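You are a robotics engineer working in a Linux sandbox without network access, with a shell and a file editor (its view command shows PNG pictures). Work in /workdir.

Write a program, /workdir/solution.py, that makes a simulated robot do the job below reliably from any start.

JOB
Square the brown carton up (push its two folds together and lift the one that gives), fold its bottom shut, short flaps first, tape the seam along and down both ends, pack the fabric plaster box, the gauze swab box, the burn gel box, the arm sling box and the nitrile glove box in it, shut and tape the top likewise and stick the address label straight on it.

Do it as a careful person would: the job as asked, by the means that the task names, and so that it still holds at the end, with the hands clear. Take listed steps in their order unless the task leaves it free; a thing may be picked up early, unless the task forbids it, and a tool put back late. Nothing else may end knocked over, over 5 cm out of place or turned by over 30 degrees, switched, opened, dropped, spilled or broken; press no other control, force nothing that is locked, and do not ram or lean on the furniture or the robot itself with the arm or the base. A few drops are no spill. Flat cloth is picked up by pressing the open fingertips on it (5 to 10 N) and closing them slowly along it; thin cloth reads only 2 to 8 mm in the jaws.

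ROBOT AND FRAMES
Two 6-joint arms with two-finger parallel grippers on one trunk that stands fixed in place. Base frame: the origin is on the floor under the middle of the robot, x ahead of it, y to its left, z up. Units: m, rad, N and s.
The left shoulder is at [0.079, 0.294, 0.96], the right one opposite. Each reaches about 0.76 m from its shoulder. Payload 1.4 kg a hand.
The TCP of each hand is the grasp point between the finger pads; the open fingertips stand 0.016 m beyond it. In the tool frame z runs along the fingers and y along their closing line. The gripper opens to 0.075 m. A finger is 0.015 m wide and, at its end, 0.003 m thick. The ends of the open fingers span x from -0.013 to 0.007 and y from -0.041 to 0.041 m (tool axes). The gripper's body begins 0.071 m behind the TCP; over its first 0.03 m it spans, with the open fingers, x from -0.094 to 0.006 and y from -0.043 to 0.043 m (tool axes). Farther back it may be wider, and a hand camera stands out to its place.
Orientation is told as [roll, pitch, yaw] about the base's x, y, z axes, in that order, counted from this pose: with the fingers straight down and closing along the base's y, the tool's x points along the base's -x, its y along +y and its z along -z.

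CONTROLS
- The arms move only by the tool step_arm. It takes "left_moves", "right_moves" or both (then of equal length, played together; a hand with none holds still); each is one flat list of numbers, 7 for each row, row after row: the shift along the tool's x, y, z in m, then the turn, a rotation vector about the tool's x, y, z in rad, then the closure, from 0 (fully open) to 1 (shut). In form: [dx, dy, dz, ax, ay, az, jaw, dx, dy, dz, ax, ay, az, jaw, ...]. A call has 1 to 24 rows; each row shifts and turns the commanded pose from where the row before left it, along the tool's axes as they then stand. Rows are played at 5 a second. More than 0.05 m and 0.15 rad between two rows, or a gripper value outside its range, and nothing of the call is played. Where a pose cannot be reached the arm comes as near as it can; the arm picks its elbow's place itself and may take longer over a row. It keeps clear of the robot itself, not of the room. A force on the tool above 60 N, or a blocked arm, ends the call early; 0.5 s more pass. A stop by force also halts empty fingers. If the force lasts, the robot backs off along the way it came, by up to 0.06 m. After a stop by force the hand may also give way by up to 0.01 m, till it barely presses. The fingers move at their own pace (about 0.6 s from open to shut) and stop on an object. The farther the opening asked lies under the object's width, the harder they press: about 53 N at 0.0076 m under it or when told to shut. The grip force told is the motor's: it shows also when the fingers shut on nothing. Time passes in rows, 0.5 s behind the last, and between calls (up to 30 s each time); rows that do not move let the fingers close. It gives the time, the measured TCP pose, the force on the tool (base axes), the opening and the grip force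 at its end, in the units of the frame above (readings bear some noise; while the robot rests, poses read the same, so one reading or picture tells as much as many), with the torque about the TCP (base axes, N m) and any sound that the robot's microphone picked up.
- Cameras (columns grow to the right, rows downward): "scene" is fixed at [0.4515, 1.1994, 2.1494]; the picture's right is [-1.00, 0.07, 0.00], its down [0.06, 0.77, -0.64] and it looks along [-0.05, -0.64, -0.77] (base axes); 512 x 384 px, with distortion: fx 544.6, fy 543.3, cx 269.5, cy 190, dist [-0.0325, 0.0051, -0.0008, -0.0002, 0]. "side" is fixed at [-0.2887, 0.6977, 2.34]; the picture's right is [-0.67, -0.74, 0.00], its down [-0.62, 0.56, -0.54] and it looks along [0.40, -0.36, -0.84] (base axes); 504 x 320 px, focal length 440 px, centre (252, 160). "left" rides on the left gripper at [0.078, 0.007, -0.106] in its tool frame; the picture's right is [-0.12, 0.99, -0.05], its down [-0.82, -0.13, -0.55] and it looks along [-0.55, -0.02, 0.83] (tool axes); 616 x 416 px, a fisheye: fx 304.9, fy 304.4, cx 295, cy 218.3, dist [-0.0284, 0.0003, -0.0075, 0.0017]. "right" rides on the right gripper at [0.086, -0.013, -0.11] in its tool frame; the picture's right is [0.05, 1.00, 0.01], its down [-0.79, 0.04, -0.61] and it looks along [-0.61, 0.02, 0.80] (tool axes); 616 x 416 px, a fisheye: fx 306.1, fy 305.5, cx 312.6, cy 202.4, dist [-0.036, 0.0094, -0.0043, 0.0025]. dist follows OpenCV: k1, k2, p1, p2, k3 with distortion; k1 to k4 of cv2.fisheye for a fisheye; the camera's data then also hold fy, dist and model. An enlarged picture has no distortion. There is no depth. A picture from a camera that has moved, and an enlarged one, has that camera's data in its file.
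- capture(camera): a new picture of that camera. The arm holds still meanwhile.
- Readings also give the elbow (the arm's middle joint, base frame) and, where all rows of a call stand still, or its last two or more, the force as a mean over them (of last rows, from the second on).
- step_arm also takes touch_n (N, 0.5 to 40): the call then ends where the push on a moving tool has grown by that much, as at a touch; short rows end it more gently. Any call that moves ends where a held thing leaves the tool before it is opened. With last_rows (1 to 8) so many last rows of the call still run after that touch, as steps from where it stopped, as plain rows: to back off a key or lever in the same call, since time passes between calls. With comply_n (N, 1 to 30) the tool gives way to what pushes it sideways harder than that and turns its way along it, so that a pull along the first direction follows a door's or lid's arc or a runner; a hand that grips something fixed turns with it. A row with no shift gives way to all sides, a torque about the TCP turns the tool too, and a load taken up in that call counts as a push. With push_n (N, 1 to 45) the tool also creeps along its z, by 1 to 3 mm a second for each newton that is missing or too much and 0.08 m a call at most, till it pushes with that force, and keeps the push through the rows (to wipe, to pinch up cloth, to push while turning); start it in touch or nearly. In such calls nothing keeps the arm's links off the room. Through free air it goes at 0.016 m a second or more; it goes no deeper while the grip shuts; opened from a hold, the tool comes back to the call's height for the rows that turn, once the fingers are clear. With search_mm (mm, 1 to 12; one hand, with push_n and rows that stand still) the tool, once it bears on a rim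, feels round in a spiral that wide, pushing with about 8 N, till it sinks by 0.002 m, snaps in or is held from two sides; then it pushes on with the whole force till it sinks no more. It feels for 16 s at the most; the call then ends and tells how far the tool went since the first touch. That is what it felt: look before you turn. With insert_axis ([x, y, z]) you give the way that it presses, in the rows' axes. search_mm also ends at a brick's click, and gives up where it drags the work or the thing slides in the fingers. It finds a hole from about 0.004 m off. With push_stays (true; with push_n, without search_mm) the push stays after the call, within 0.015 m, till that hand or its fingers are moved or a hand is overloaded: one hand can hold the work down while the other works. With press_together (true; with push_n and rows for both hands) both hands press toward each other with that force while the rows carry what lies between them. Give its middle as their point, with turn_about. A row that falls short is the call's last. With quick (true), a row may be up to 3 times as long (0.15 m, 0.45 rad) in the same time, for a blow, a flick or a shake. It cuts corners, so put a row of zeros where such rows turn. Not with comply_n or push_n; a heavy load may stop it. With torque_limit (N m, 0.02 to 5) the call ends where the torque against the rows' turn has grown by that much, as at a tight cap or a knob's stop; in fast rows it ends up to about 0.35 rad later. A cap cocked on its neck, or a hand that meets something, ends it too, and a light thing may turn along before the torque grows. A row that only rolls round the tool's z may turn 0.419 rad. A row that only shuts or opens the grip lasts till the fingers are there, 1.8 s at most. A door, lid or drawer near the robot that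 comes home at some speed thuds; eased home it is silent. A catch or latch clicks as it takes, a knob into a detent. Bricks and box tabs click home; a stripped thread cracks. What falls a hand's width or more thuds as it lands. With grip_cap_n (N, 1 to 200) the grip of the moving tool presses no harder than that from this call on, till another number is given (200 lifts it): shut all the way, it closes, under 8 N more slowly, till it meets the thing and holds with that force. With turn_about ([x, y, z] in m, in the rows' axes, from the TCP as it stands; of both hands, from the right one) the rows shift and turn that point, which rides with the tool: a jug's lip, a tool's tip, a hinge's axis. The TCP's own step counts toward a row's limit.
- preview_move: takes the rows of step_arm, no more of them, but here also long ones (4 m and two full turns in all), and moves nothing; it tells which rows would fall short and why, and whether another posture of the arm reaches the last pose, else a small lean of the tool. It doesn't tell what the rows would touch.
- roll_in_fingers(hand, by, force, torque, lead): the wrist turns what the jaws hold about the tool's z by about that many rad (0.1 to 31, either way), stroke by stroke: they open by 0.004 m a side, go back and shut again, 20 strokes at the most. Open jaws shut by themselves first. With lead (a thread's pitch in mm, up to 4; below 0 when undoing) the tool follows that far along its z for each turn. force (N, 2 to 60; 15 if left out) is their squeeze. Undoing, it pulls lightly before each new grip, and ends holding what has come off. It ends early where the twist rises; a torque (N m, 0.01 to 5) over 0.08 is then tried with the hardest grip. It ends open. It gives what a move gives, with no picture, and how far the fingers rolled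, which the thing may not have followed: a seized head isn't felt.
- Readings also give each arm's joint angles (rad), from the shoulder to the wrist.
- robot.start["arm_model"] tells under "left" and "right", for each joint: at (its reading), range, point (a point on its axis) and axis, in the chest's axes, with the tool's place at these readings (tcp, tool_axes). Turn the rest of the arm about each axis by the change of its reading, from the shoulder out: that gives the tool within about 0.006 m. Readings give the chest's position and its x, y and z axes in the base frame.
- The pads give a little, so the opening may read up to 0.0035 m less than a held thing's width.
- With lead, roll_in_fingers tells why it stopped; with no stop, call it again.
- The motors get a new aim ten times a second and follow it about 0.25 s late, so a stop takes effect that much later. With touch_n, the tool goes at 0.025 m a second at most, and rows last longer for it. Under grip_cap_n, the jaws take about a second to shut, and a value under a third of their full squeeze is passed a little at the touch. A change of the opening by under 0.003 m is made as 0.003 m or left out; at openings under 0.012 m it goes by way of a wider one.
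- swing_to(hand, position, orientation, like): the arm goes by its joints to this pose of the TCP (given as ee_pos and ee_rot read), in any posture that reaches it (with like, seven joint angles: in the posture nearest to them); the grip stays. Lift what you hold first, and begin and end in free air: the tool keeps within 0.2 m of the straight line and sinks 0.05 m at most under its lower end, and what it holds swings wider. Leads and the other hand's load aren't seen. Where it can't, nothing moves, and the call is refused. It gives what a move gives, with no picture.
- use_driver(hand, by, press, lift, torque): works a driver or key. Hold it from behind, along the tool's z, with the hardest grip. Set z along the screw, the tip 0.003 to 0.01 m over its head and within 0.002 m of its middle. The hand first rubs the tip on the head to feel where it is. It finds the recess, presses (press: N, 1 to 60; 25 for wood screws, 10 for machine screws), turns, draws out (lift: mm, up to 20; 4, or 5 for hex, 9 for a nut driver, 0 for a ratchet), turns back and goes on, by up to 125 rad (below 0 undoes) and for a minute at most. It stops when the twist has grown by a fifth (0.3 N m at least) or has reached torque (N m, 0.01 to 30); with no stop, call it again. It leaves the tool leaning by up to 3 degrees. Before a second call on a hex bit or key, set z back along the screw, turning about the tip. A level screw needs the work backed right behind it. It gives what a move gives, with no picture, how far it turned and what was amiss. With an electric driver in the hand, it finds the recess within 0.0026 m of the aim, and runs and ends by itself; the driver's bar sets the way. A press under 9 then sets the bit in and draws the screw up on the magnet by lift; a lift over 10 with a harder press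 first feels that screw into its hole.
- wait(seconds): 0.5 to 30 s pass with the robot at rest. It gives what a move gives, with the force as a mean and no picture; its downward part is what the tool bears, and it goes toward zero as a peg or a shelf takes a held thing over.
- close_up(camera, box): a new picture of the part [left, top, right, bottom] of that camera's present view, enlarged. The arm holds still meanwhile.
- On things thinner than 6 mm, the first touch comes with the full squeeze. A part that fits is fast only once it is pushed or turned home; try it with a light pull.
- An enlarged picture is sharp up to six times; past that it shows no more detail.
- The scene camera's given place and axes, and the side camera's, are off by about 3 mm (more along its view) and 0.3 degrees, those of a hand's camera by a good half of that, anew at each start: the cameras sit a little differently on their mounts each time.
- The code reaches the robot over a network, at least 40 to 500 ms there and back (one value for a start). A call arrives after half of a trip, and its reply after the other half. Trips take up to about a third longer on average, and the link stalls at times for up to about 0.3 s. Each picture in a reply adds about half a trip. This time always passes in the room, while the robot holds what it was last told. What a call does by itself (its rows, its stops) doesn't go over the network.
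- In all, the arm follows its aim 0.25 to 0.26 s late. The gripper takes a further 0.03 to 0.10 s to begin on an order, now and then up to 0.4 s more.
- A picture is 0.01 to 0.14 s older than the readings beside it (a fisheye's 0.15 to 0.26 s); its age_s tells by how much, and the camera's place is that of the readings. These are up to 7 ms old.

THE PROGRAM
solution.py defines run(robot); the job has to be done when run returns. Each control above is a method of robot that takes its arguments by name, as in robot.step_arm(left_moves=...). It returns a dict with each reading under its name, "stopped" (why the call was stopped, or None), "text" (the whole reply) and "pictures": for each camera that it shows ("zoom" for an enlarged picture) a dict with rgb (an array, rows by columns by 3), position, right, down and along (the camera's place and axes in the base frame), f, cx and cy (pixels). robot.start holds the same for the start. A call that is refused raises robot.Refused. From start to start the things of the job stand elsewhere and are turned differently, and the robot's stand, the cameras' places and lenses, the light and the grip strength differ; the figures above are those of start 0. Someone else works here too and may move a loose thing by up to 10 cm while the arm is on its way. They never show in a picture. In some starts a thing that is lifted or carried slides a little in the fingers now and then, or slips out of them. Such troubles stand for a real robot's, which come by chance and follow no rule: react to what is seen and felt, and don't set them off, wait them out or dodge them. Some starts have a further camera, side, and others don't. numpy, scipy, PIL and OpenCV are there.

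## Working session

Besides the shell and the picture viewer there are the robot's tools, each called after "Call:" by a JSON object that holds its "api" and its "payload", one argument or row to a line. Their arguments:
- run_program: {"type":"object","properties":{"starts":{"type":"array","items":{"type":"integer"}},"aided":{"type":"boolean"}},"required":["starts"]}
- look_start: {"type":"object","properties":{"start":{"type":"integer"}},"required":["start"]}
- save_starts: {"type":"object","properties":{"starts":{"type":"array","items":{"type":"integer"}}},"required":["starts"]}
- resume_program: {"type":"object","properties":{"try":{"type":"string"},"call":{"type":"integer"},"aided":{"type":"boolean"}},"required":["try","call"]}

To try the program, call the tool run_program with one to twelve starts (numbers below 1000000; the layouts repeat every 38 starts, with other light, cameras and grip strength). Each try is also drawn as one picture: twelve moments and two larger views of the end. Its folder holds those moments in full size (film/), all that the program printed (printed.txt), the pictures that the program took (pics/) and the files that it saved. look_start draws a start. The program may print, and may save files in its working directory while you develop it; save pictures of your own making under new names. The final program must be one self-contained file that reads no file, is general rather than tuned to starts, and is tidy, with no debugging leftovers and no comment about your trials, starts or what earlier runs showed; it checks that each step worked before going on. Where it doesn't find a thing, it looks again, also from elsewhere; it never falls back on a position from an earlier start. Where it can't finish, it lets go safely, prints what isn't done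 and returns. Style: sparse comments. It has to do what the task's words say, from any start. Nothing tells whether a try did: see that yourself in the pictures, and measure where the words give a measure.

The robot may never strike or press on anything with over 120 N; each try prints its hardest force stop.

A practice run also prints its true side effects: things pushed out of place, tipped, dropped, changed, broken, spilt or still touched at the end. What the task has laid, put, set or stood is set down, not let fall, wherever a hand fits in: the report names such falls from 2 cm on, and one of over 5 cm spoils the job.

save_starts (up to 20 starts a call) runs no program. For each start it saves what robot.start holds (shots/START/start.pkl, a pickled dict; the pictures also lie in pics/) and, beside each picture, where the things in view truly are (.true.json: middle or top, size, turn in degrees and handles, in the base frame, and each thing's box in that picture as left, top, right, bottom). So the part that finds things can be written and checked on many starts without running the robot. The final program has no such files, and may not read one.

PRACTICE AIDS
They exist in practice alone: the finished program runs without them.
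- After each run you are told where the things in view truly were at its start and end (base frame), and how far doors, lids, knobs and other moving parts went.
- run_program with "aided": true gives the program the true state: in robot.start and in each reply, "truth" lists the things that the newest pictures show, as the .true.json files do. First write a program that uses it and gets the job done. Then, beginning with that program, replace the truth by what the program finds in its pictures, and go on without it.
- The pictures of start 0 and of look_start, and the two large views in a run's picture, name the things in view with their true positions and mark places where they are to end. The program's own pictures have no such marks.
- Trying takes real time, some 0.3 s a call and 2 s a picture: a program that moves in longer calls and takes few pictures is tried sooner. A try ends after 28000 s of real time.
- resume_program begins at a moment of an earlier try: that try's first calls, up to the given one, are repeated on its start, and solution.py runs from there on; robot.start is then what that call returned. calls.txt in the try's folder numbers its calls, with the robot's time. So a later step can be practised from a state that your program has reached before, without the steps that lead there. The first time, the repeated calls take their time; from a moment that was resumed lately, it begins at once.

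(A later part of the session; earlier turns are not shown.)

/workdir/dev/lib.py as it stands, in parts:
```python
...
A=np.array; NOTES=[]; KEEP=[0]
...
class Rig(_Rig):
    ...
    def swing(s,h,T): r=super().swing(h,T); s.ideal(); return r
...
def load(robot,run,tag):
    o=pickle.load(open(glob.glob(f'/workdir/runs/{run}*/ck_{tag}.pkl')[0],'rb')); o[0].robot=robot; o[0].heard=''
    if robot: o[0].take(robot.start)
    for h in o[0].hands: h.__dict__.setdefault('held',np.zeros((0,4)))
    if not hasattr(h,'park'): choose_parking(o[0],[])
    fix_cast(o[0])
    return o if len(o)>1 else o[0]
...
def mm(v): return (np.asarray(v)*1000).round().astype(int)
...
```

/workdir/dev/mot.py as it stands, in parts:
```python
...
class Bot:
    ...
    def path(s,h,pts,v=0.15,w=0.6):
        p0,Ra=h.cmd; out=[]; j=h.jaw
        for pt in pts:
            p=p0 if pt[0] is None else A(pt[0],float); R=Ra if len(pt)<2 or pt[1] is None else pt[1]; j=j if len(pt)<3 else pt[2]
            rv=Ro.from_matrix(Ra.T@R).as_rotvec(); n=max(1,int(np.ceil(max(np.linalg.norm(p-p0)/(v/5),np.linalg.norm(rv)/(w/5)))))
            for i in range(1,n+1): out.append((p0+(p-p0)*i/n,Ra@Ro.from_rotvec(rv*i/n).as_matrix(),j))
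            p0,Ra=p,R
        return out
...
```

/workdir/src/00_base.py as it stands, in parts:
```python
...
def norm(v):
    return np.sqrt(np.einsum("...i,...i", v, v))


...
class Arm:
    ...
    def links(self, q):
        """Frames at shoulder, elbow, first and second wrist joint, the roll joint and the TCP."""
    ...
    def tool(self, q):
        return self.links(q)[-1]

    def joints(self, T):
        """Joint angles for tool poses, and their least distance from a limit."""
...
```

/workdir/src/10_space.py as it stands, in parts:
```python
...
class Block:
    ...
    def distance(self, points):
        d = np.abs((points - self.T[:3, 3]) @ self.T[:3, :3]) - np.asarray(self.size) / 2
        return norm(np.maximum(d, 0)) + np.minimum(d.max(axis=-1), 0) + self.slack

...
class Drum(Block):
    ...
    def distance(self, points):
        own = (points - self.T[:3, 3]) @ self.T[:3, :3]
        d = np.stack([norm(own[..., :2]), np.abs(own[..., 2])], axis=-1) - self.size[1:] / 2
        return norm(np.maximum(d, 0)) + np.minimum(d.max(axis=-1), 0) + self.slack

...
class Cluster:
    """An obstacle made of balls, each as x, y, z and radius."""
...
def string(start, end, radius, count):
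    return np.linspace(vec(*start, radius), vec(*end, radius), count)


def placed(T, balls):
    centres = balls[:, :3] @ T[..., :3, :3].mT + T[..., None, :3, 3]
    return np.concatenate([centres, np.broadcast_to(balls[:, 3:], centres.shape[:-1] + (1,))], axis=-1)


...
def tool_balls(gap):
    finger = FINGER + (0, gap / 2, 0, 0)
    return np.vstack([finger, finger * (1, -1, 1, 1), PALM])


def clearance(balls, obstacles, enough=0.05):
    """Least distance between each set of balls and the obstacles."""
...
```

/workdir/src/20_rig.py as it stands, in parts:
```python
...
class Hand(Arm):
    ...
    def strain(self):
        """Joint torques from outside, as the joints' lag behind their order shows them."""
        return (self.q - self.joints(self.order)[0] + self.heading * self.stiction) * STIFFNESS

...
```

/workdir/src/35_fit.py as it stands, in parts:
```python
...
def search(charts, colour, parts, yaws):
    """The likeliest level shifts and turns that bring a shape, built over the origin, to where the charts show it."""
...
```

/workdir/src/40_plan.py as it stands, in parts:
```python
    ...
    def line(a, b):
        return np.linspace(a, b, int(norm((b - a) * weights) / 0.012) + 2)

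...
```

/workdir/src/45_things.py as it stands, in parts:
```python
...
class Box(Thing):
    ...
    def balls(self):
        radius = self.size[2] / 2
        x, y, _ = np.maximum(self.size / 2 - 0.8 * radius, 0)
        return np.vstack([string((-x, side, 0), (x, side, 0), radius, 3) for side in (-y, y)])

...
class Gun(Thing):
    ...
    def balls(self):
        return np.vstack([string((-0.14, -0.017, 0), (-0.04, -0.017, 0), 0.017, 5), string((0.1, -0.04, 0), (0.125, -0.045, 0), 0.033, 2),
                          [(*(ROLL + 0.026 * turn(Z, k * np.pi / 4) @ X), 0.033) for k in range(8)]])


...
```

```bash
cd /workdir; cat src/30_calib.py src/35_fit.py | head -5; cat dev/main.py dev/sol dev/py dev/t_dry.py dev/ed.py; cat dev/lib.py | head -120; ls dev | tr '\n' ' '
```

```text
# ---------------------------------------------------------------- calibration

def features(view):
from lib import *
import lib
TN={'tape gun':'red tape gun','label feeder':'address label'}
LAST=[]
lib.DEBUG=lambda w,views,thing,found,support,share: LAST.append((views,thing,found,support,share))
def err(a,c):
    d=mm((a.T-c.T)[:3,3]); r=np.degrees(log(a.T[:3,:3]@c.T[:3,:3].T)).round().astype(int)
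    return '%d,%d,%d/%d'%(*d,r[2])+('(%d,%d)'%tuple(r[:2]) if np.abs(r[:2]).max()>1 else '')
_glance=Bench.glance
def glance(s,*guesses,spread=None):
    b=s.rig; b.fresh=[]; KEEP[0]=1; LAST.clear(); t0=time.process_time()
    r=_glance(s,*guesses,spread=spread); KEEP[0]=0
    views,_,f,sup,sh=next((x for x in LAST if x[2] is r),LAST[-1]); txt=''
    if isinstance(f,Carton):
        txt=folds(f)
        if sum(n.endswith('flap') for n in set(b.fresh))>=2:
            c=true_carton(b,False); txt+=' ERR '+err(f,c)+' sh%d '%np.degrees(c.shear)+' '.join('%s%s=%d'%(n[0],'bt'[e>0],np.degrees(a)) for (n,e),a in c.folds.items() if abs(a-f.folds.get((n,e),0))>.09 and any(n in x and ('top' if e>0 else 'bottom') in x for x in b.fresh))
    elif TN.get(f.name,f.name) in b.fresh:
        t=b.T[TN.get(f.name,f.name)]; txt='ERR %s/%d tilt%s'%(mm(f.T[:3,3]-t['centre']),np.degrees(wrap(yaw_of(f.T[:,0])-rad(t['yaw']),FLAT)),t.get('tilt'))
    say(b.n,'SEE' if r else 'MISS',f.name[:7],callers().replace('find:','').split('<',1)[-1] if 'find:' in callers()[:5] else callers().rsplit('<',1)[0],''.join(v.name[:2] for v in views),'%d/%d'%(sup*100,sh*100),'d',err(f,guesses[0]),txt)
    os.makedirs('fit',exist_ok=True)
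    if views: grid([overlay(v,f.shape(),360,s.others(f)) for v in views],4,'fit/%d.jpg'%b.n); pickle.dump(([lean(v) for v in views],guesses,spread,s.others(f),f),open('fit/%d.pkl'%b.n,'wb'))
    return r
def lean(v):
    import copy; v=copy.copy(v); v.__dict__.pop('tones',None); return v
Bench.glance=glance
_let=lib.let_go
def let_go(b,w):
    e=sys.exception(); say(b.n,'TROUBLE',e,where(e)); print(' ',b.n,where(e)[:70]); b.snap(w.carton.T[:3,3],.35); _let(b,w)
lib.let_go=let_go
_roll=Strip.roll
def roll(s,*a): n=s.rig.n; ok=_roll(s,*a); say(s.rig.n,'roll',a[0],ok,s.rig.n-n,'calls off',mm(s.off)); return ok
Strip.roll=roll
def main(robot,resume=None,upto=99):
    t0=time.time(); words='survey'; k0=0
    try:
        if resume: k0=resume[1]; b,w,lay=load(robot,resume[0],str(k0))
        else:
            b=Rig(robot); views,P=survey(b); b.save('cal'); pickle.dump(([lean(v) for v in views],P),open('views.pkl','wb')); w=Bench(b,views,P); del views; LAST.clear()
        if k0==0: lay=Layout(b,w)
        say('layout',*[gs(T) for T in (lay.folding[-1],lay.taping[-1],lay.folding[1],lay.taping[1],lay.rest)])
        for k,(words,step) in list(enumerate(steps_of(b,w,lay)))[k0:]:
            b.save(str(k),w,lay); say('== %d %s call %d t=%d real %d cpu %d'%(k,words,b.n,b.t,time.time()-t0,time.process_time()),*NOTES); NOTES.clear()
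            if k>=upto: break
            persist(b,w,step)
        print('DONE',b.n,'calls',round(time.time()-t0),'s')
    except Failed as e: print('FAILED',words,b.n,e,where(e)); say('FAILED',e,where(e),tried(),*NOTES)
#!/bin/sh
# usage: sol ['resume=("082",5),upto=9']
printf 'import os,sys\nfor k in ("OMP_NUM_THREADS","OPENBLAS_NUM_THREADS"): os.environ[k]="1"\nsys.path.insert(0,"/workdir/dev")\nfrom main import *\ndef run(robot): main(robot,%s)\n' "$1" > /workdir/solution.py
#!/bin/sh
from lib import *
def g(T): return '%d,%d,%d'%(*(T[:2,3]*100).round(),round(np.degrees(yaw_of(T[:,0]))))
def dry(st,upto=99,J=None):
    w=IdealBench(st,J); b=w.rig; t0=time.time(); NOTES.clear(); out=''; words='layout'; lay_=None
    try:
        lay_=Layout(b,w); out=' '.join(g(T) for T in (lay_.folding[-1],lay_.taping[-1],lay_.folding[1],lay_.taping[1],lay_.rest))+' (%ds)'%(time.time()-t0)
        for k,(words,step) in enumerate(steps_of(b,w,lay_)[:upto]):
            pickle.dump((b,w,lay_,k),open(f'/tmp/dry_{st}.pkl','wb')); step()
        res='OK'
    except Failed as e: res='FAIL %s: %s @%s'%(words,str(e).replace('there is no room to ','NR '),where(e))+(' '+tried())*('choose_ground' in where(e))
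    print(st,out,res,b.n,'%ds'%(time.time()-t0),*sorted(set(NOTES))[:5],flush=True)
if __name__=='__main__':
    from multiprocessing import Pool
    with Pool(2) as p: p.starmap(dry,[(st,int(sys.argv[2]) if len(sys.argv)>2 else 99) for st in eval(sys.argv[1])],1)
def sub(f,*pairs):
    import glob
    f=f if '/' in f else glob.glob('/workdir/src/'+f+'*')[0]; s=open(f).read()
    for a,b in zip(pairs[::2],pairs[1::2]):
        if '...' in a and s.count(a)==0:
            p,q=a.split('.....'); assert s.count(p)==1,(f,p,s.count(p)); i=s.index(p); j=s.index(q,i+len(p))+len(q); s=s[:i]+b+s[j:]
        else:
            assert s.count(a)==1,(f,a,s.count(a)); s=s.replace(a,b)
    open(f,'w').write(s)
import glob, os, pickle, time, sys, json
for _f in sorted(glob.glob('/workdir/src/[0-9]*.py')): exec(compile(open(_f).read(),_f,'exec'))
np.set_printoptions(precision=3,suppress=True,linewidth=200)
A=np.array; NOTES=[]; KEEP=[0]
import warnings; warnings.filterwarnings('ignore','Optimal rotation')
def say(*a):
    with open('log.txt','a') as f: print(*a,file=f)
def callers(f=None):
    f=f or sys._getframe(1); out=[]
    while f:
        if '/src/' in f.f_code.co_filename and '20_' not in f.f_code.co_filename and '90_' not in f.f_code.co_filename: out.append('%s:%d'%(f.f_code.co_name,f.f_lineno))
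        f=f.f_back
    return '<'.join(out[:3])
def where(e):
    import traceback; return '<'.join('%s:%d'%(t.name,t.lineno) for t in traceback.extract_tb(e.__traceback__)[::-1] if '/src/' in t.filename and t.name not in('feasible','move','go','<lambda>'))
_Rig=Rig
class Rig(_Rig):
    def __init__(s,robot):
        s.n=0; s.T={}; s.fresh=[]; s.t=0; s.take(robot.start); super().__init__(robot)
    def take(s,r):
        s.t=r.get('t',s.t)
        if r.get('truth'):
            s.fresh=s.fresh*KEEP[0]+[t['name'] for t in r['truth']]
            s.T.update({t['name'].replace('brown carton ',''):t for t in r['truth']})
        for k in r:
            if 'heard' in k and r[k]!='rip': say(s.n,'SOUND',r[k])
    def look(s,name,points=None): return super().look(name,points) if s.robot else s.camera(name)
    def call(s,name,**k):
        if s.robot is None:
            s.n+=1
            for h in s.hands:
                if name=='swing_to' and k['hand']==h.name: h.order=pose(k['position']+h.shift,Rotation.from_euler('xyz',k['orientation']).as_matrix()@DOWN)
                if h.name+'_moves' in k: h.gap=max((1-k[h.name+'_moves'][-1])*OPEN_WIDTH,h.thing.size[1] if isinstance(h.thing,(Box,Gun)) else 0)
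            s.heard='rip snap'; return {'stopped':None}
        try: r=super().call(name,**k)
        except s.robot.Refused as e: say(s.n,'refused',name,e); raise
        s.n+=1; s.take(r)
        s.line=[s.n,name,callers(),r.get('heard') or '']+[l for l in r.get('text','').split('\n') if name=='step_arm' and not l.startswith(('left_','right_','t:','chest','heard','truth'))]
        if name!='step_arm': s.who()
        if 't' in r: s.last={a:b for a,b in r.items() if a not in('pictures','truth')}
        if r['stopped']: say(s.n,'stopped',r['stopped'],callers())
        if TR and name=='step_arm' and s.n>=TR['after']:
            n=s.n; txt=TR['fn']() if TR['fn'] else ''
            for cam in TR['cams']:
                c=s.camera(cam); p=TR['p']() if callable(TR['p']) else TR['p']
                v=s.look(cam,A(p)+TR['r']*A([[1,.7,0],[-1,-.7,0],[1,-.7,0],[-1,.7,0]])@c.T[:3,:3].T) if cam in s.fixed else s.look(cam)
                im=cv2.resize((255*(v.rgb[...,::-1]/255.)**.7).astype(np.uint8),(TR['w'],TR['w']*3//4),interpolation=cv2.INTER_AREA); cv2.putText(im,str(n),(2,12),0,.45,(0,255,255),1); TR['ims'].append(im)
            if txt: print(n,txt)
            globals()['MOST_ROWS']=TR['rows']
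            if len(TR['ims'])>=TR['most']: untrace(); raise Failed('trace done')
        return r
    def move(s,ways,*a_,**k):
        for h,w in ways.items():
            q,m=h.joints(A([a.T if isinstance(a,Aim) else a for a in w]))
            if m.min()<-0.005: NOTES.append('limit %s %s J%d %.2f'%(h.name[0],callers(),np.minimum(q-LOW,HIGH-q)[m.argmin()].argmin()+1,m.min()))
        try: super().move(ways,*a_,**k); s.ideal()
        finally: s.robot and s.who(*ways)
    def who(s,*hs):
        with open('who.txt','a') as f: print(*s.line,*['%s%s g%.1f F%s e%s'%(h.name[0],mm(h.T[:3,3]),h.gap*1000,h.felt(h.goal.point).round(1),mm(h.miss)) for h in hs],file=f)
    def grip(s,h,gap,force=200):
        g=super().grip(h,gap,force); f=sys._getframe(1)
        return g if s.robot else CARD if f.f_code.co_name=='pinch_card' else f.f_locals['thing'].size[1] if f.f_code.co_name=='take' else g
    def swing(s,h,T): r=super().swing(h,T); s.ideal(); return r
    def ideal(s):
        for h in s.hands*(s.robot is None):
            q=h.joints(h.goal.T)[0]; h.q=h.joints(h.order)[0]-h.heading*h.stiction+(h.weight(q)-h.torques(q,h.goal.point,h.goal.push))/STIFFNESS; h.told=h.tool(h.q)
    def snap(s,p,r=0.2,cam='scene',tag=None):
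        c=s.camera(cam); v=s.look(cam,A(p)+r*A([[1,.7,0],[-1,-.7,0],[1,-.7,0],[-1,.7,0]])@c.T[:3,:3].T)
        if v and s.robot: cv2.imwrite(f's_{s.n:03d}_{tag or cam}.png',v.rgb[...,::-1])
        return v
    def ang(s):
        return ' '.join(''.join(w[0] for w in n.split()[:2])+'=%d'%t['now'] for n,t in sorted(s.T.items()) if 'now' in t and t['name'] in s.fresh)
    def save(s,tag,*more):
        if s.robot is None: return
        rb=s.robot; s.robot=None; pickle.dump((s,*more),open(f'ck_{tag}.pkl','wb')); s.robot=rb
def load(robot,run,tag):
    o=pickle.load(open(glob.glob(f'/workdir/runs/{run}*/ck_{tag}.pkl')[0],'rb')); o[0].robot=robot; o[0].heard=''
    if robot: o[0].take(robot.start)
    for h in o[0].hands: h.__dict__.setdefault('held',np.zeros((0,4)))
    if not hasattr(h,'park'): choose_parking(o[0],[])
    fix_cast(o[0])
    return o if len(o)>1 else o[0]
def tpose(t): return pose(t['centre'],turn(Z,rad(t['yaw'])))
def wire(im,v,T,size,col=(0,255,255),sc=1):
    c=A(list(product((-.5,.5),repeat=3)))
    for i in range(8):
        for j in range(i):
            if np.abs(c[i]-c[j]).sum()==1:
                uv=v.pixels(at(T,np.linspace(c[i],c[j],6)*size)); cv2.polylines(im,[(((uv+.5)*sc-.5)*8).astype(np.int32)],False,col,1,cv2.LINE_AA,3)
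def grid(ims,cols,out='/workdir/view/a.png',sc=1):
    h=max(i.shape[0] for i in ims); w=max(i.shape[1] for i in ims); M=np.zeros((-(-len(ims)//cols)*h,cols*w,3),np.uint8)
    for k,i in enumerate(ims): M[(k//cols)*h:(k//cols)*h+i.shape[0],(k%cols)*w:(k%cols)*w+i.shape[1]]=i
    cv2.imwrite(out,M if sc==1 else cv2.resize(M,None,fx=sc,fy=sc,interpolation=cv2.INTER_AREA))
def ortho(v,T,x0,x1,y0,y1,res=0.0005,step=0.02):
    xs=np.arange(x0,x1,res); ys=np.arange(y1,y0,-res); P=np.stack([*np.meshgrid(xs,ys),np.zeros((len(ys),len(xs)))],-1)
    uv=v.pixels(at(T,P)).astype(np.float32); im=cv2.remap(v.rgb[...,::-1],uv[...,0],uv[...,1],cv2.INTER_LINEAR)
    im=(255*(im/255.)**0.6).astype(np.uint8)
    if step:
        for x in np.arange(np.ceil(x0/step),x1/step)*step:
            cv2.putText(im,'%d'%round(x*1000),(int((x-x0)/res)-10,10),0,0.35,(0,255,255),1)
            for y in np.arange(np.ceil(y0/step),y1/step)*step: cv2.circle(im,(round((x-x0)/res),round((y1-y)/res)),1,(0,255,255),-1)
        for y in np.arange(np.ceil(y0/step),y1/step)*step: cv2.putText(im,'%d'%round(y*1000),(0,int((y1-y)/res)+4),0,0.35,(0,255,255),1)
    return im
BOXN=['fabric plaster box','gauze swab box','burn gel box','arm sling box','nitrile glove box']
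def true_carton(b,look=True):
    P={}
    if look and b.robot is None: return b.lastc
    if look:
        p=getattr(b,'lastc',None); p=A(b.T['brown carton']['centre']) if p is None else p.T[:3,3]
        for cam in b.fixed:
            b.fresh=[]; b.look(cam,p+0.25*A([[1,.7,0],[-1,-.7,0],[1,-.7,0],[-1,.7,0]])@b.fixed[cam].T[:3,:3].T); P.update({n:t for n,t in b.T.items() if t['name'] in b.fresh})
        for cam in (*b.fixed,'left','right'):
            if sum(n.endswith('flap') for n in P)<3: b.fresh=[]; b.look(cam); P.update({n:t for n,t in b.T.items() if t['name'] in b.fresh})
        if sum(n.endswith('flap') for n in P)<2: print('  no truth'); return b.lastc
    else: P={n:t for n,t in b.T.items() if t['name'] in b.fresh}
    sh=[t['now'] if n[0]!='b' else 180-t['now'] for n,t in P.items() if n.endswith('wall')]
    c=Carton(np.eye(4),rad(sh[0]) if sh else np.pi/2); a=[];w=[]
    for n,t in b.T.items():
        if n.endswith('flap'): c.folds[n.split()[0],TOP if 'top' in n else BOTTOM]=rad(t['now'])
    for n,t in P.items():
__pycache__ an.py an2.py ba.py benches.pkl benches.py data.py dry ed.py kin.py layouts.py lib.py main.py mot.py py sol t.py t_cal.py t_cal2.py t_dry.py t_map.py t_see.py t_survey.py up.py x_fold.py x_gun.py x_label.py x_tape.py x_tape1.py 
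```

```bash
cd /workdir; sed -n 128,260p dev/lib.py | cut -c1-260; cat /tmp/dry.txt; grep -n "^40[5-9] \|^41[0-2] " runs/083_start30/who.txt | cut -c1-250; grep "==" runs/083_start30/log.txt | tail -2
```

```text
    b.lastc=c
    return c
def folds(c): return 'sh=%d '%np.degrees(c.shear)+' '.join('%s%s=%d'%(n[0],'bt'[e>0],np.degrees(a)) for (n,e),a in sorted(c.folds.items(),key=lambda k:k[0][::-1]) if abs(a)>0.04)
def draw_balls(v,balls,gam=0.55):
    im=(255*(v.rgb[...,::-1]/255.)**gam).astype(np.uint8); m=np.zeros(im.shape[:2],np.uint8)
    for p in balls:
        d=(p[:3]-v.T[:3,3])@v.T[:3,2]
        if d>0.03: cv2.circle(m,tuple((v.pixels(p[:3])*8).astype(int)),int(8*v.f[0]*p[3]/d),1,-1,8,3)
    cv2.drawContours(im,cv2.findContours(m,cv2.RETR_EXTERNAL,1)[0],-1,(0,255,255),1); return im
TR={}
def trace(p,r=0.3,cams=('scene',),fn=None,rows=24,w=320,after=0,most=99):
    TR.update(p=p,r=r,cams=cams,fn=fn,w=w,after=after,rows=rows,most=most); TR.setdefault('ims',[]); globals()['MOST_ROWS']=24 if after else rows
def untrace(cols=5):
    if TR.get('ims'): grid(TR['ims'],cols); grid(TR['ims'],cols,'trace.png')
    TR.clear(); globals()['MOST_ROWS']=24
def mm(v): return (np.asarray(v)*1000).round().astype(int)
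def cstate(b):
    c=true_carton(b); return '%s c%s x%s z%s L%s R%s'%(folds(c),mm(c.T[:3,3]),c.T[:3,0].round(2),c.T[:3,2].round(2),b.left.felt().round(1),b.right.felt().round(1))
def here(): return int(os.getcwd().split('start')[-1])
def why(h,way,obs,gap=None):
    out=[]
    for k,T in enumerate(way):
        o=obs[k] if isinstance(obs[0],list) else obs
        q,m=h.joints(T); B=h.balls(q,gap); d=[(x.distance(B[:,:3])-B[:,3]) for x in o]; i=int(np.argmin([x.min() for x in d]))
        out.append('z%s J%d:%.2f o%d/b%d:%d'%(T[:3,2].round(1),np.minimum(q-LOW,HIGH-q).argmin()+1,m,i,d[i].argmin(),d[i].min()*1000))
    print(h.name,' | '.join(out))
def look_from(b,h,eye,p,obs):
    cams=pose(eye,aim(p-eye,Z)@turn(Z,np.arange(24)*np.pi/12)); T=cams@inv(h.mount)
    cost=unease(h,T,obs+TRUNK+[b.other(h).obstacle()],None)
    if cost.min()<100: travel(b,h,T[cost.argmin()],obs); return True
    print('  cannot look from',eye)
def small(v,w=400): return cv2.resize((255*(v.rgb[...,::-1]/255.)**.6).astype(np.uint8),(w,int(w*.72)),interpolation=cv2.INTER_AREA)
def overlay(v,parts,w=400,hid=(),gam=.6):
    sc=w/v.rgb.shape[1]; im=cv2.resize((255*(v.rgb[...,::-1]/255.)**gam).astype(np.uint8),None,fx=sc,fy=sc,interpolation=cv2.INTER_AREA)
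    if parts:
        e=np.vstack([p.edges() for p in parts])[:,:3]; e=e[v.sees(e,[*parts,*hid])]
        for u in v.pixels(e): cv2.circle(im,tuple((((u+.5)*sc-.5)*8).astype(int)),8,(0,255,255),-1,cv2.LINE_AA,3)
    return im
def fix_cast(b,views=()):
    for n in (*b.fixed,'left','right'):
        c=b.fixed.get(n) or getattr(b,n).lens
        if not hasattr(c,'cast'):
            c.cast=np.zeros(3); c.arms=[]; T=c.T; c.T=c.told
            g=np.vstack([h.balls(h.joints(h.lens.told@inv(h.mount))[0],.075) for h in b.hands]); g=g[g[:,3]>.009,:3]
            c.cast=np.median(c.tones_at(c.pixels(g[c.sees(g)])),0)*(0,1,1); c.T=T
        for v in views:
            if v.name==n: v.cast=c.cast
DEBUG=None
class Fake: pass
class IdealBench(Bench):
    def __init__(s,st,jitter=None):
        d=pickle.load(open('/workdir/dev/benches.pkl','rb'))[st]; r=Fake(); r.start=pickle.load(open(f'/workdir/shots/{st}/start.pkl','rb')); s.rig=Rig(r); s.rig.robot=None
        J=np.eye(4) if jitter is None else jitter
        s.things={}; s.zones=[]; s.packed={}; s.table=d['table']; s.set_table(replace(TABLE,T=J@d['top']))
        for t in [Carton(np.eye(4),rad(2)),LEAFLET,FEEDER,GUN,*BOXES]:
            T,size=d['things'][t.name]; t=replace(t,T=J@T)
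            s.note(replace(t,coloured=[Block(pose(),size)]) if isinstance(t,Box) else t)
        for h in s.rig.hands: s.rig.swing(h,h.park)
    def peek(s,t): return []
    def glance(s,t,*a,spread=None): return t
    def seek(s,t,*a,spread=None): return s.note(t)
    def review(s): pass
def gs(T): return '%d,%d,%d'%(*(T[:2,3]*100).round(),round(np.degrees(yaw_of(T[:,0]))))
_choose=choose_ground; TRIED=[]
def choose_ground(bench,balls,room,liking,check,what):
    TRIED.clear()
    def chk(g):
        try: return check(g)
        except NoRoom as e: TRIED.append((gs(g),where(e).split('<')[0])); raise
    return _choose(bench,balls,room,liking,chk,what)
def tried():
    d={}
    for g,w in TRIED: d.setdefault(w,[]).append(g)
    return ' '.join('%s x%d [%s]'%(w,len(v),' '.join(v[:3])) for w,v in d.items())
405:405 close_up pictures:118<glance:145<find:168 
406:406 close_up pictures:118<glance:145<find:168 
407:407 step_arm travel:130<hover:158<stand_up:171 r[ 190 -503 1021] g59.8 F[-0.4  0.2  1.3] e[ 1 -1 -1] 
408:408 step_arm travel:137<hover:158<stand_up:171 r[ 237 -290  976] g59.8 F[ 0.8 -1.3 -1.6] e[ -48 -204   37] 
409:409 step_arm travel:137<hover:158<stand_up:171 r[ 216 -222  975] g59.8 F[ 82.1 -67.4 -56.9] e[ 12 -72   1] 
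410:410 close_up pictures:118<glance:145<find:168 
411:411 close_up pictures:118<glance:145<find:168 
412:412 step_arm travel:137<hover:158<reach:163 r[ 216 -222  975] g59.8 F[ 81.9 -67.3 -56.9] e[-16  41   2] 
== 20 press the label down call 900 t=1508 real 1547 cpu 145
== 21 put the tape gun back call 918 t=1550 real 1582 cpu 146
```

```bash
cd /workdir; grep -n "^ *40[89]\b" runs/083_start30/calls.txt | cut -c1-400; head -c 600 runs/083_start30/calls.txt; ls runs/083_start30 | tr '\n' ' '; du -sh runs; df -h /workdir | tail -1; free -m
```

```text
408:408 697.2 s step_arm
409:409 699.4 s step_arm
1 1.3 s swing_to
2 2.8 s swing_to
3 2.9 s capture
4 3.0 s close_up
5 3.1 s close_up
6 3.2 s close_up
7 3.3 s capture
8 3.4 s close_up
9 3.6 s close_up
10 3.7 s close_up
11 5.3 s swing_to
12 6.5 s step_arm
13 6.5 s capture
14 7.9 s swing_to
15 9.1 s step_arm
16 9.2 s capture
17 10.5 s swing_to
18 11.7 s step_arm
19 11.8 s capture
20 12.8 s swing_to
21 14.2 s step_arm
22 14.3 s capture
23 15.7 s swing_to
24 16.8 s step_arm
25 16.9 s capture
26 18.2 s swing_to
27 19.6 s step_arm
28 19.6 s capture
29 20.7 s swing_to
30 22.3 s step_arm
31 22.4 s capture
32 23.7 s swing_to
33 25.1 s step_arm
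34 25.2calls.txt ck_0.pkl ck_1.pkl ck_10.pkl ck_11.pkl ck_12.pkl ck_13.pkl ck_14.pkl ck_15.pkl ck_16.pkl ck_17.pkl ck_18.pkl ck_19.pkl ck_2.pkl ck_20.pkl ck_21.pkl ck_3.pkl ck_4.pkl ck_5.pkl ck_6.pkl ck_7.pkl ck_8.pkl ck_9.pkl ck_cal.pkl film film.png fit log.txt pics printed.txt s_419_scene.png solution.py views.pkl who.txt 2.2G	runs
/dev/vda        252G  4.2G   78G   6% /
               total        used        free      shared  buff/cache   available
Mem:            3984         573        3158          13         478        3411
Swap:              0           0           0
```

```bash
cd /workdir; cat > solution.py <<'E'
import os,sys
for k in ("OMP_NUM_THREADS","OPENBLAS_NUM_THREADS"): os.environ[k]="1"
sys.path.insert(0,"/workdir/dev")
from lib import *
def run(robot):
    b=Rig(robot); h=b.right; rng=np.random.default_rng(1); out=[]
    b.swing(b.left,b.left.tool(vec(1.4,.2,1.2,1.2,0,0)))
    b.swing(h,h.tool(vec(0,.3,1.4,.8,0,0)))
    q0=h.joints(h.order)[0]; seen={}
    while len(out)<700:
        q=rng.uniform(LOW+.05,HIGH-.05); q[0]=rng.uniform(-1.3,1.6); T=h.tool(q)
        if not(.76<T[2,3]<1.15 and T[2,2]<.25 and T[0,3]>0.05 and norm(h.joints(T)[0]-q)<1e-3): continue
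        Q=np.linspace(q0,q,25); P=h.tool(Q)
        if np.any(norm(h.joints(P)[0]-Q)>1e-3) or clearance(h.balls(Q),TRUNK).min()<-0.005: continue
        rows=[float(x) for a,c in zip(P,P[1:]) for x in (*(inv(a)@c)[:3,3],*log((inv(a)@c)[:3,:3]),0)]
        try: r=robot.preview_move(right_moves=rows)['text']
        except robot.Refused as e: r='REFUSED %s'%e
        out.append((Q,r))
    pickle.dump((out,h),open('probe.pkl','wb'))
E
```

```text
(no output)
```

Call:
{"api": "run_program", "payload": {
  "starts": [30],
  "aided": true
}}

```text
start 30: the program ran to its end; ended at 53 s after 702 calls; force stops 0; side effects: none; picture: runs/085_start30/film.png
truly, at the start (base frame, m): brown carton middle [0.361, -0.005, 0.746], turned -88.0 degrees; fabric plaster box middle [0.604, -0.515, 0.756], turned -148.0 degrees; brown carton inside top [0.317, -0.007, 0.823], turned -88.0 degrees; gauze swab box middle [0.336, 0.217, 0.762], turned -99.0 degrees; burn gel box middle [0.359, 0.325, 0.758], turned -162.0 degrees; arm sling box middle [0.453, 0.254, 0.758], turned -43.0 degrees; nitrile glove box middle [0.254, -0.473, 0.759], turned 69.0 degrees; address label middle [0.66, 0.171, 0.819], turned -98.0 degrees; red tape gun middle [0.393, -0.344, 0.773], turned -47.0 degrees; brown carton right bottom flap middle [0.282, -0.192, 0.748], turned to -0.0 degrees (shut 90.0, open 0.0); brown carton right wall middle [0.367, -0.19, 0.748], turned to 2.0 degrees (shut 90.0, open 0.0); brown carton back bottom flap middle [0.277, -0.157, 0.754], turned to 0.0 degrees (shut 90.0, open 0.0); brown carton back wall middle [0.366, -0.155, 0.754], turned to 178.0 degrees (shut 90.0, open 0.0); brown carton back top flap middle [0.455, -0.152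, 0.754], turned to 0.0 degrees (shut 90.0, open 0.0)
truly, at the end (base frame, m): brown carton middle [0.361, -0.005, 0.746], turned -88.0 degrees; fabric plaster box middle [0.604, -0.515, 0.756], turned -148.0 degrees; brown carton inside top [0.317, -0.007, 0.823], turned -88.0 degrees; gauze swab box middle [0.336, 0.217, 0.762], turned -99.0 degrees; burn gel box middle [0.359, 0.325, 0.758], turned -162.0 degrees; arm sling box middle [0.453, 0.254, 0.758], turned -43.0 degrees; nitrile glove box middle [0.254, -0.473, 0.759], turned 69.0 degrees; address label middle [0.66, 0.171, 0.819], turned -98.0 degrees; red tape gun middle [0.393, -0.344, 0.773], turned -47.0 degrees; carton leaflet middle [0.653, -0.125, 0.876], turned -96.0 degrees; brown carton right top flap middle [0.452, -0.187, 0.748], turned to -0.0 degrees (shut 90.0, open 0.0); brown carton back top flap middle [0.455, -0.152, 0.754], turned to 0.0 degrees (shut 90.0, open 0.0); brown carton back wall middle [0.366, -0.155, 0.754], turned to 178.0 degrees (shut 90.0, open 0.0); brown carton back bottom flap middle [0.277, -0.157, 0.754], turned to 0.0 degrees (shut 90.0, open 0.0); brown carton front top flap middle [0.45, -0.002, 0.746], turned to 0.0 degrees (shut 90.0, open 0.0); brown carton left top flap middle [0.445, 0.033, 0.753], turned to 0.0 degrees (shut 90.0, open 0.0)
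truly, parts that move: brown carton right bottom flap turns from 90 (shut) to 0 (open) degrees: -0 at the start, -0 to -0 on the way, -0 at the end; brown carton right wall turns from 90 (shut) to 0 (open) degrees: 2 at the start, 2 to 2 on the way, 2 at the end; brown carton back bottom flap turns from 90 (shut) to 0 (open) degrees: 0 at the start, 0 to 0 on the way, 0 at the end; brown carton back wall turns from 90 (shut) to 0 (open) degrees: 178 at the start, 178 to 178 on the way, 178 at the end; brown carton back top flap turns from 90 (shut) to 0 (open) degrees: 0 at the start, 0 to 0 on the way, 0 at the end; brown carton front top flap turns from 90 (shut) to 0 (open) degrees: 0 at the start, 0 to 0 on the way, 0 at the end; brown carton right top flap turns from 90 (shut) to 0 (open) degrees: -0 at the start, -0 to -0 on the way, -0 at the end; brown carton left top flap turns from 90 (shut) to 0 (open) degrees: 0 at the start, 0 to 0 on the way, 0 at the end
```

```bash
cd /workdir; cat > dev/t.py <<'E'
from lib import *
import re,collections
out,h=pickle.load(open('/workdir/runs/085_start30/probe.pkl','rb'))
c=collections.Counter(re.sub(r'-?[\d.]+','#',r)[:260] for Q,r in out)
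for k,n in c.most_common(9): print(n,k)
print([r for Q,r in out if 'short' in r][:2])
E
W=700 dev/py t.py; cat /tmp/dry.txt
```

```text
676 every row is in reach
4 right hand would fall short: row #, #, # (row #: the arm would meet the robot's body; short by # m and # rad; no clear posture reaches the last pose from here)
4 right hand would fall short: row # (row #: the arm would meet the robot's body; short by # m and # rad; no clear posture reaches the last pose from here; it does with the tool turned by [#, #, #] rad about the base axes)
3 right hand would fall short: row #, #, #, # (row #: the arm would meet the robot's body; short by # m and # rad; no clear posture reaches the last pose from here)
2 right hand would fall short: row #, #, #, # (row #: the arm would meet the robot's body; short by # m and # rad; no clear posture reaches the last pose from here; it does with the tool turned by [#, #, #] rad about the base axes)
2 right hand would fall short: row #, # (row #: the arm would meet the robot's body; short by # m and # rad; no clear posture reaches the last pose from here)
2 right hand would fall short: row #, #, # (row #: the arm would meet the robot's body; short by # m and # rad; no clear posture reaches the last pose from here; it does with the tool turned by [#, #, #] rad about the base axes)
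2 right hand would fall short: row #, # (row #: the arm would meet the robot's body; short by # m and # rad; no clear posture reaches the last pose from here; it does with the tool turned by [#, #, #] rad about the base axes)
1 right hand would fall short: row #, #, #, #, # (row #: the arm would meet the robot's body; short by # m and # rad; no clear posture reaches the last pose from here)
["right hand would fall short: row 22, 23, 24 (row 22: the arm would meet the robot's body; short by 0.008 m and 0.035 rad; no clear posture reaches the last pose from here)", "right hand would fall short: row 24 (row 24: the arm would meet the robot's body; short by 0.012 m and 0.035 rad; no clear posture reaches the last pose from here; it does with the tool turned by [-0.209, 0.122, -0.087] rad about the base axes)"]
```

```bash
cd /workdir; cat > dev/t.py <<'E'
from lib import *
import re,collections
out,h=pickle.load(open('/workdir/runs/085_start30/probe.pkl','rb'))
print(h.base, len(tool_balls(0)))
base=[Cluster(string(h.base*(1,s,1)-0.05*Z,h.base*(1,s,1)+0.0*Z,0.0,3)) for s in (1,-1)]
nt=len(tool_balls(0))
def info(q):
    B=h.balls(q,.075); tool=B[:nt]; up=B[nt:nt+4]; sh=h.links(q)[0]
    U=Cluster(placed(sh,string((0,0,0),(0,0,UPPER),0,8)))
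    res=[]
    for o in (TRUNK[0],base[0],base[1],U):
        BB=np.vstack([tool,B[-3:]]); d=o.distance(BB[:,:3])-BB[:,3]; res.append((d.min(),d.argmin()))
    return res,tool
for Q,r in out:
    m=re.search(r'\(row (\d+): ([^;]*)',r)
    if m:
        k=int(m[1]); res,tool=info(Q[k]); print(m[2][-12:],Q[k].round(1),mm(h.tool(Q[k])[:3,3]),' '.join('%d/b%d'%(d*1000,i) for d,i in res))
ok=A([[d for d,i in info(q)[0]] for Q,r in out if 'every' in r for q in Q[[20,24]]])
print(mm(np.sort(ok,axis=0)[:12].T))
E
dev/py t.py; cat /tmp/dry.txt
```

```text
[ 0.06 -0.3   0.96] 95
robot's body [-0.2  1.5  1.9  1.2 -0.4 -0.3] [ 102 -256  754] 12/b94 116/b94 537/b3 100/b94
robot's body [-0.4  0.4  2.9 -0.9 -1.3  0.5] [ 303 -222  864] 2/b94 98/b94 548/b3 116/b94
robot's body [-0.1  0.3  2.3  1.3 -1.1 -0.3] [ 190 -166  946] 22/b39 92/b94 457/b3 28/b94
robot's body [-0.2  1.2  2.   1.3 -0.4  1.5] [ 188 -212  769] 24/b36 137/b68 520/b39 155/b68
robot's body [-0.8 -1.1  2.4  1.3 -0.3  0.4] [ 164 -320  983] 46/b39 61/b67 509/b94 44/b63
robot's body [-0.1 -0.4  2.5  1.3  0.6 -1.6] [ 159 -436  951] 40/b0 52/b32 598/b89 35/b32
robot's body [1.3 0.  2.4 1.2 1.3 0.6] [ 244 -196  973] 41/b35 55/b94 305/b96 32/b94
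robot's body [ 1.1 -0.3  2.3  1.3  0.7  0.5] [ 200 -250  953] 37/b23 56/b94 379/b96 23/b94
he other arm [ 1.5  0.6  1.8 -0.9  0.1  0.9] [ 96 319 993] 6/b94 385/b97 52/b59 213/b97
robot's body [ 0.7 -0.7  2.4  1.1  1.   0.7] [ 239 -325 1013] 70/b94 44/b94 502/b96 29/b94
robot's body [-0.   0.9  2.   1.4  0.3 -1.5] [ 191 -401  814] 19/b0 135/b28 602/b82 134/b32
robot's body [-0.2 -0.4  2.5  0.9  0.9  0.6] [ 199 -432  924] 19/b94 57/b94 578/b94 38/b94
robot's body [0.2 1.1 2.3 1.3 1.3 0.5] [ 210 -433  865] 19/b35 90/b94 553/b89 41/b94
robot's body [-0.5 -0.2  2.4  1.4  0.3 -0.2] [  88 -374  929] 0/b0 42/b3 617/b35 23/b94
robot's body [-0.1 -1.2  2.6  1.2 -0.8  1.4] [ 144 -155 1000] 43/b68 53/b68 444/b39 38/b72
robot's body [-0.7 -1.2  2.7  0.6 -1.2 -0. ] [ 243 -246 1047] 55/b94 37/b94 542/b3 28/b94
robot's body [-0.1  1.2  2.2  1.   0.5 -0.2] [ 104 -398  766] 15/b94 114/b94 633/b35 93/b94
robot's body [-0.7 -0.3  2.9  0.4 -0.7  1.5] [ 263 -277  865] 11/b72 96/b89 569/b94 76/b89
he other arm [ 1.5  0.9  0.9  1.1  0.3 -1.6] [180 230 936] 20/b16 459/b32 26/b68 236/b89
robot's body [ 0.4  0.5  2.8  0.3  1.2 -1.4] [ 254 -397  849] 15/b32 121/b88 505/b89 122/b89
robot's body [ 0.   1.2  2.1  1.  -1.1  0.8] [ 201 -136  789] 23/b37 168/b71 456/b39 147/b94
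robot's body [ 0.1  1.   2.8 -1.  -1.2  1.8] [ 233 -119  776] 35/b71 159/b89 446/b39 131/b94
robot's body [-0.6 -1.   2.4  1.4  0.2  1.4] [ 150 -365  973] 38/b39 50/b67 537/b94 34/b63
robot's body [ 1.  -0.8  2.7  1.2  1.1 -0.1] [ 214 -337  971] 33/b35 64/b86 437/b96 26/b94
[[ -5  -4  -3  -1   0   1   1   2   2   3   3   4]
 [ 45  46  53  59  60  62  63  63  64  64  65  69]
 [ 37  74  99 115 117 120 121 125 141 142 148 149]
 [ 26  40  45  46  46  47  47  48  50  51  52  53]]
```

```bash
cd /workdir; cat > dev/t.py <<'E'
from lib import *
import re,collections
out,h=pickle.load(open('/workdir/runs/085_start30/probe.pkl','rb'))
nt=len(tool_balls(0)); ok=[]; bad=[]
def own(q):
    B=h.balls(q,.075)[:nt]; U=Cluster(placed(h.links(q)[0],string((0,0,0),(0,0,UPPER),0,8))); return (U.distance(B[:,:3])-B[:,3]).min()
for Q,r in out:
    m=re.search(r'\(row (\d+): ([^;]*)',r); k=int(m[1]) if m else 26
    for q in Q[10:k-1]: ok.append(h.balls(q,.075)[:nt])
    if m and 'body' in m[2] and own(Q[k])>.05: bad.append(h.balls(Q[k],.075)[:nt])
ok=np.vstack(ok); ims=[]
for (i,j),lim in (((1,0),(0.80,0.93,2)),((0,2),(-.45,-.15,1)),((0,2),(-.15,.15,1))):
    im=np.full((400,640 if i==1 else 320,3),255,np.uint8)
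    f=lambda p:(int(320-p[1]*600),int(300-p[0]*600)) if i==1 else (int(60+p[0]*800),int(200-(p[2]-.88)*800))
    sc=600 if i==1 else 800
    for p in ok[(ok[:,lim[2]]>lim[0])&(ok[:,lim[2]]<lim[1])]: cv2.circle(im,f(p),max(1,int(p[3]*sc)),(160,220,160),-1)
    for B in bad:
        for p in B[(B[:,lim[2]]>lim[0])&(B[:,lim[2]]<lim[1])]: cv2.circle(im,f(p),max(1,int(p[3]*sc)),(0,0,255),1)
    for b in TRUNK: c=b.corners; cv2.rectangle(im,f(c[0]),f(c[-1]),(0,0,0),1)
    ims.append(im)
cv2.imwrite('/workdir/view/a.png',np.hstack(ims))
E
dev/py t.py; cat /tmp/dry.txt
```

```text
(no output)
```

View /workdir/view/a.png

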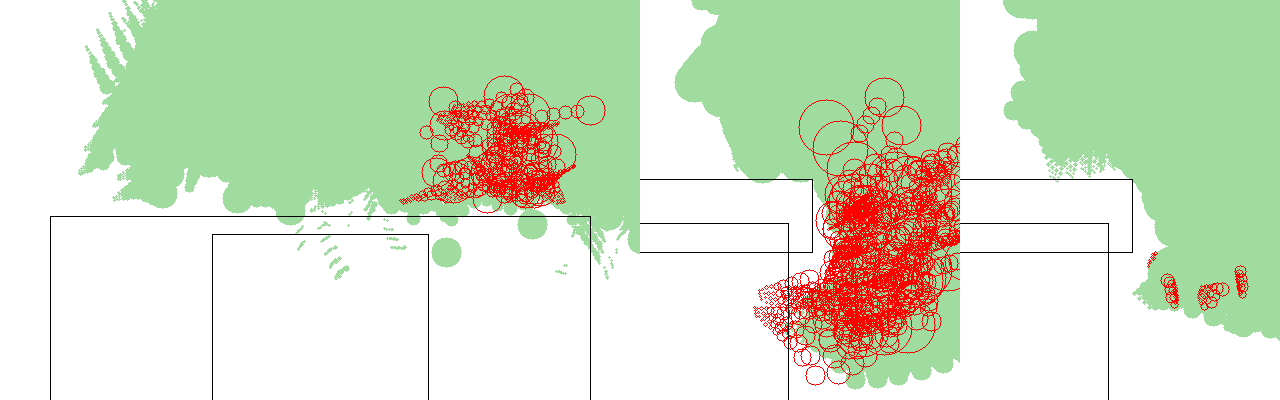

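```bash
cd /workdir; cat > solution.py <<'E'
import os,sys,re
for k in ("OMP_NUM_THREADS","OPENBLAS_NUM_THREADS"): os.environ[k]="1"
sys.path.insert(0,"/workdir/dev")
from lib import *
def run(robot):
    b=Rig(robot); h=b.right; out,_=pickle.load(open('/workdir/runs/085_start30/probe.pkl','rb'))
    b.swing(b.left,b.left.tool(vec(1.4,.2,1.2,1.2,0,0)))
    bad=[Q for Q,r in out if 'short' in r and h.tool(Q)[:,2,3].min()>.93]
    for Q in bad[:3]:
        b.swing(h,h.tool(Q[0])); b.go(h,*h.tool(Q[2::2]),speed=.22,spin=.7,rest=2); print(b.line[3:],[k for k in b.last if not k.startswith(('left','right'))],h.strain.round(1),mm(h.miss))
        b.go(h,*h.tool(Q[-3::-2]),speed=.22,spin=.7,rest=2); print(' back',h.strain.round(1),mm(h.miss))
    print(b.last['text'][-200:])
E
```

```text
(no output)
```

Call:
{"api": "run_program", "payload": {
  "starts": [30],
  "aided": true
}}

```text
start 30: the program ran to its end; ended at 34 s after 12 calls; force stops 0; side effects: none; picture: runs/086_start30/film.png
truly, at the start (base frame, m): brown carton middle [0.361, -0.005, 0.746], turned -88.0 degrees; fabric plaster box middle [0.604, -0.515, 0.756], turned -148.0 degrees; brown carton inside top [0.317, -0.007, 0.823], turned -88.0 degrees; gauze swab box middle [0.336, 0.217, 0.762], turned -99.0 degrees; burn gel box middle [0.359, 0.325, 0.758], turned -162.0 degrees; arm sling box middle [0.453, 0.254, 0.758], turned -43.0 degrees; nitrile glove box middle [0.254, -0.473, 0.759], turned 69.0 degrees; address label middle [0.66, 0.171, 0.819], turned -98.0 degrees; red tape gun middle [0.393, -0.344, 0.773], turned -47.0 degrees; brown carton right bottom flap middle [0.282, -0.192, 0.748], turned to -0.0 degrees (shut 90.0, open 0.0); brown carton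 right wall middle [0.367, -0.19, 0.748], turned to 2.0 degrees (shut 90.0, open 0.0); brown carton back bottom flap middle [0.277, -0.157, 0.754], turned to 0.0 degrees (shut 90.0, open 0.0); brown carton back wall middle [0.366, -0.155, 0.754], turned to 178.0 degrees (shut 90.0, open 0.0); brown carton back top flap middle [0.455, -0.152, 0.754], turned to 0.0 degrees (shut 90.0, open 0.0)
truly, at the end (base frame, m): brown carton middle [0.361, -0.005, 0.746], turned -88.0 degrees; fabric plaster box middle [0.604, -0.515, 0.756], turned -148.0 degrees; brown carton inside top [0.317, -0.007, 0.823], turned -88.0 degrees; gauze swab box middle [0.336, 0.217, 0.762], turned -99.0 degrees; burn gel box middle [0.359, 0.325, 0.758], turned -162.0 degrees; arm sling box middle [0.453, 0.254, 0.758], turned -43.0 degrees; nitrile glove box middle [0.254, -0.473, 0.759], turned 69.0 degrees; address label middle [0.66, 0.171, 0.819], turned -98.0 degrees; red tape gun middle [0.393, -0.344, 0.773], turned -47.0 degrees; carton leaflet middle [0.653, -0.125, 0.876], turned -96.0 degrees; brown carton right top flap middle [0.452, -0.187, 0.748], turned to -0.0 degrees (shut 90.0, open 0.0); brown carton back top flap middle [0.455, -0.152, 0.754], turned to 0.0 degrees (shut 90.0, open 0.0); brown carton back wall middle [0.366, -0.155, 0.754], turned to 178.0 degrees (shut 90.0, open 0.0); brown carton back bottom flap middle [0.277, -0.157, 0.754], turned to 0.0 degrees (shut 90.0, open 0.0); brown carton front top flap middle [0.45, -0.002, 0.746], turned to 0.0 degrees (shut 90.0, open 0.0); brown carton left top flap middle [0.445, 0.033, 0.753], turned to 0.0 degrees (shut 90.0, open 0.0)
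truly, parts that move: brown carton right bottom flap turns from 90 (shut) to 0 (open) degrees: -0 at the start, -0 to -0 on the way, -0 at the end; brown carton right wall turns from 90 (shut) to 0 (open) degrees: 2 at the start, 2 to 2 on the way, 2 at the end; brown carton back bottom flap turns from 90 (shut) to 0 (open) degrees: 0 at the start, 0 to 0 on the way, 0 at the end; brown carton back wall turns from 90 (shut) to 0 (open) degrees: 178 at the start, 178 to 178 on the way, 178 at the end; brown carton back top flap turns from 90 (shut) to 0 (open) degrees: 0 at the start, 0 to 0 on the way, 0 at the end; brown carton front top flap turns from 90 (shut) to 0 (open) degrees: 0 at the start, 0 to 0 on the way, 0 at the end; brown carton front bottom flap turns from 90 (shut) to 0 (open) degrees: 0 at the start, 0 to 0 on the way, 0 at the end; brown carton left bottom flap turns from 90 (shut) to 0 (open) degrees: 0 at the start, 0 to 0 on the way, 0 at the end
['', "right hand out of reach, approached as far as the arm can: row 14 (row 14: the arm would meet the robot's body; short by 0.007 m and 0.017 rad)", "right joints allow a turn about the tool's z of: [0.0, -0.524]"] ['stopped', 'text', 't', 'chest position', 'chest axes'] [ 13.8  23.5 -17.7  -1.1   0.6  -0.9] [-24  32 -56]
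 back [ 13.6  14.4 -34.5   2.8   0.5  -1.2] [-16 -74 -42]
['', "right joints allow a turn about the tool's z of: [4.189, 0.0]"] ['stopped', 'text', 't', 'chest position', 'chest axes'] [-0.2  3.9 -7.5 -0.5 -0.5  1.3] [-27  -4  -7]
 back [ -7.    1.4 -17.8   0.3   0.2   0.3] [-30  50 -79]
['', "right hand out of reach, approached as far as the arm can: row 19 (row 19: the arm would meet the robot's body; short by 0.007 m and 0.087 rad)", "right joints allow a turn about the tool's z of: [1.396, 0.0]"] ['stopped', 'text', 't', 'chest position', 'chest axes'] [-4.4  0.1 -2.6 -0.1 -0.6 -0.2] [-2  4  7]
 back [-4.7  3.2  1.2 -0.2 -0.2  0.3] [-2 24 23]
lbow: [0.1671, -0.306, 1.209]
right joints allow a turn about the tool's z of: [2.094, -2.094]
chest position: [-0.0001, 0.0001, 0.9601]
chest axes: [[1.0, 0.0, 0.0], [0.0, 1.0, 0.0], [0.0, 0.0, 1.0]]
```

```bash
cat /tmp/dry.txt | sort -n | cut -c1-260
```

```text
(no output)
```

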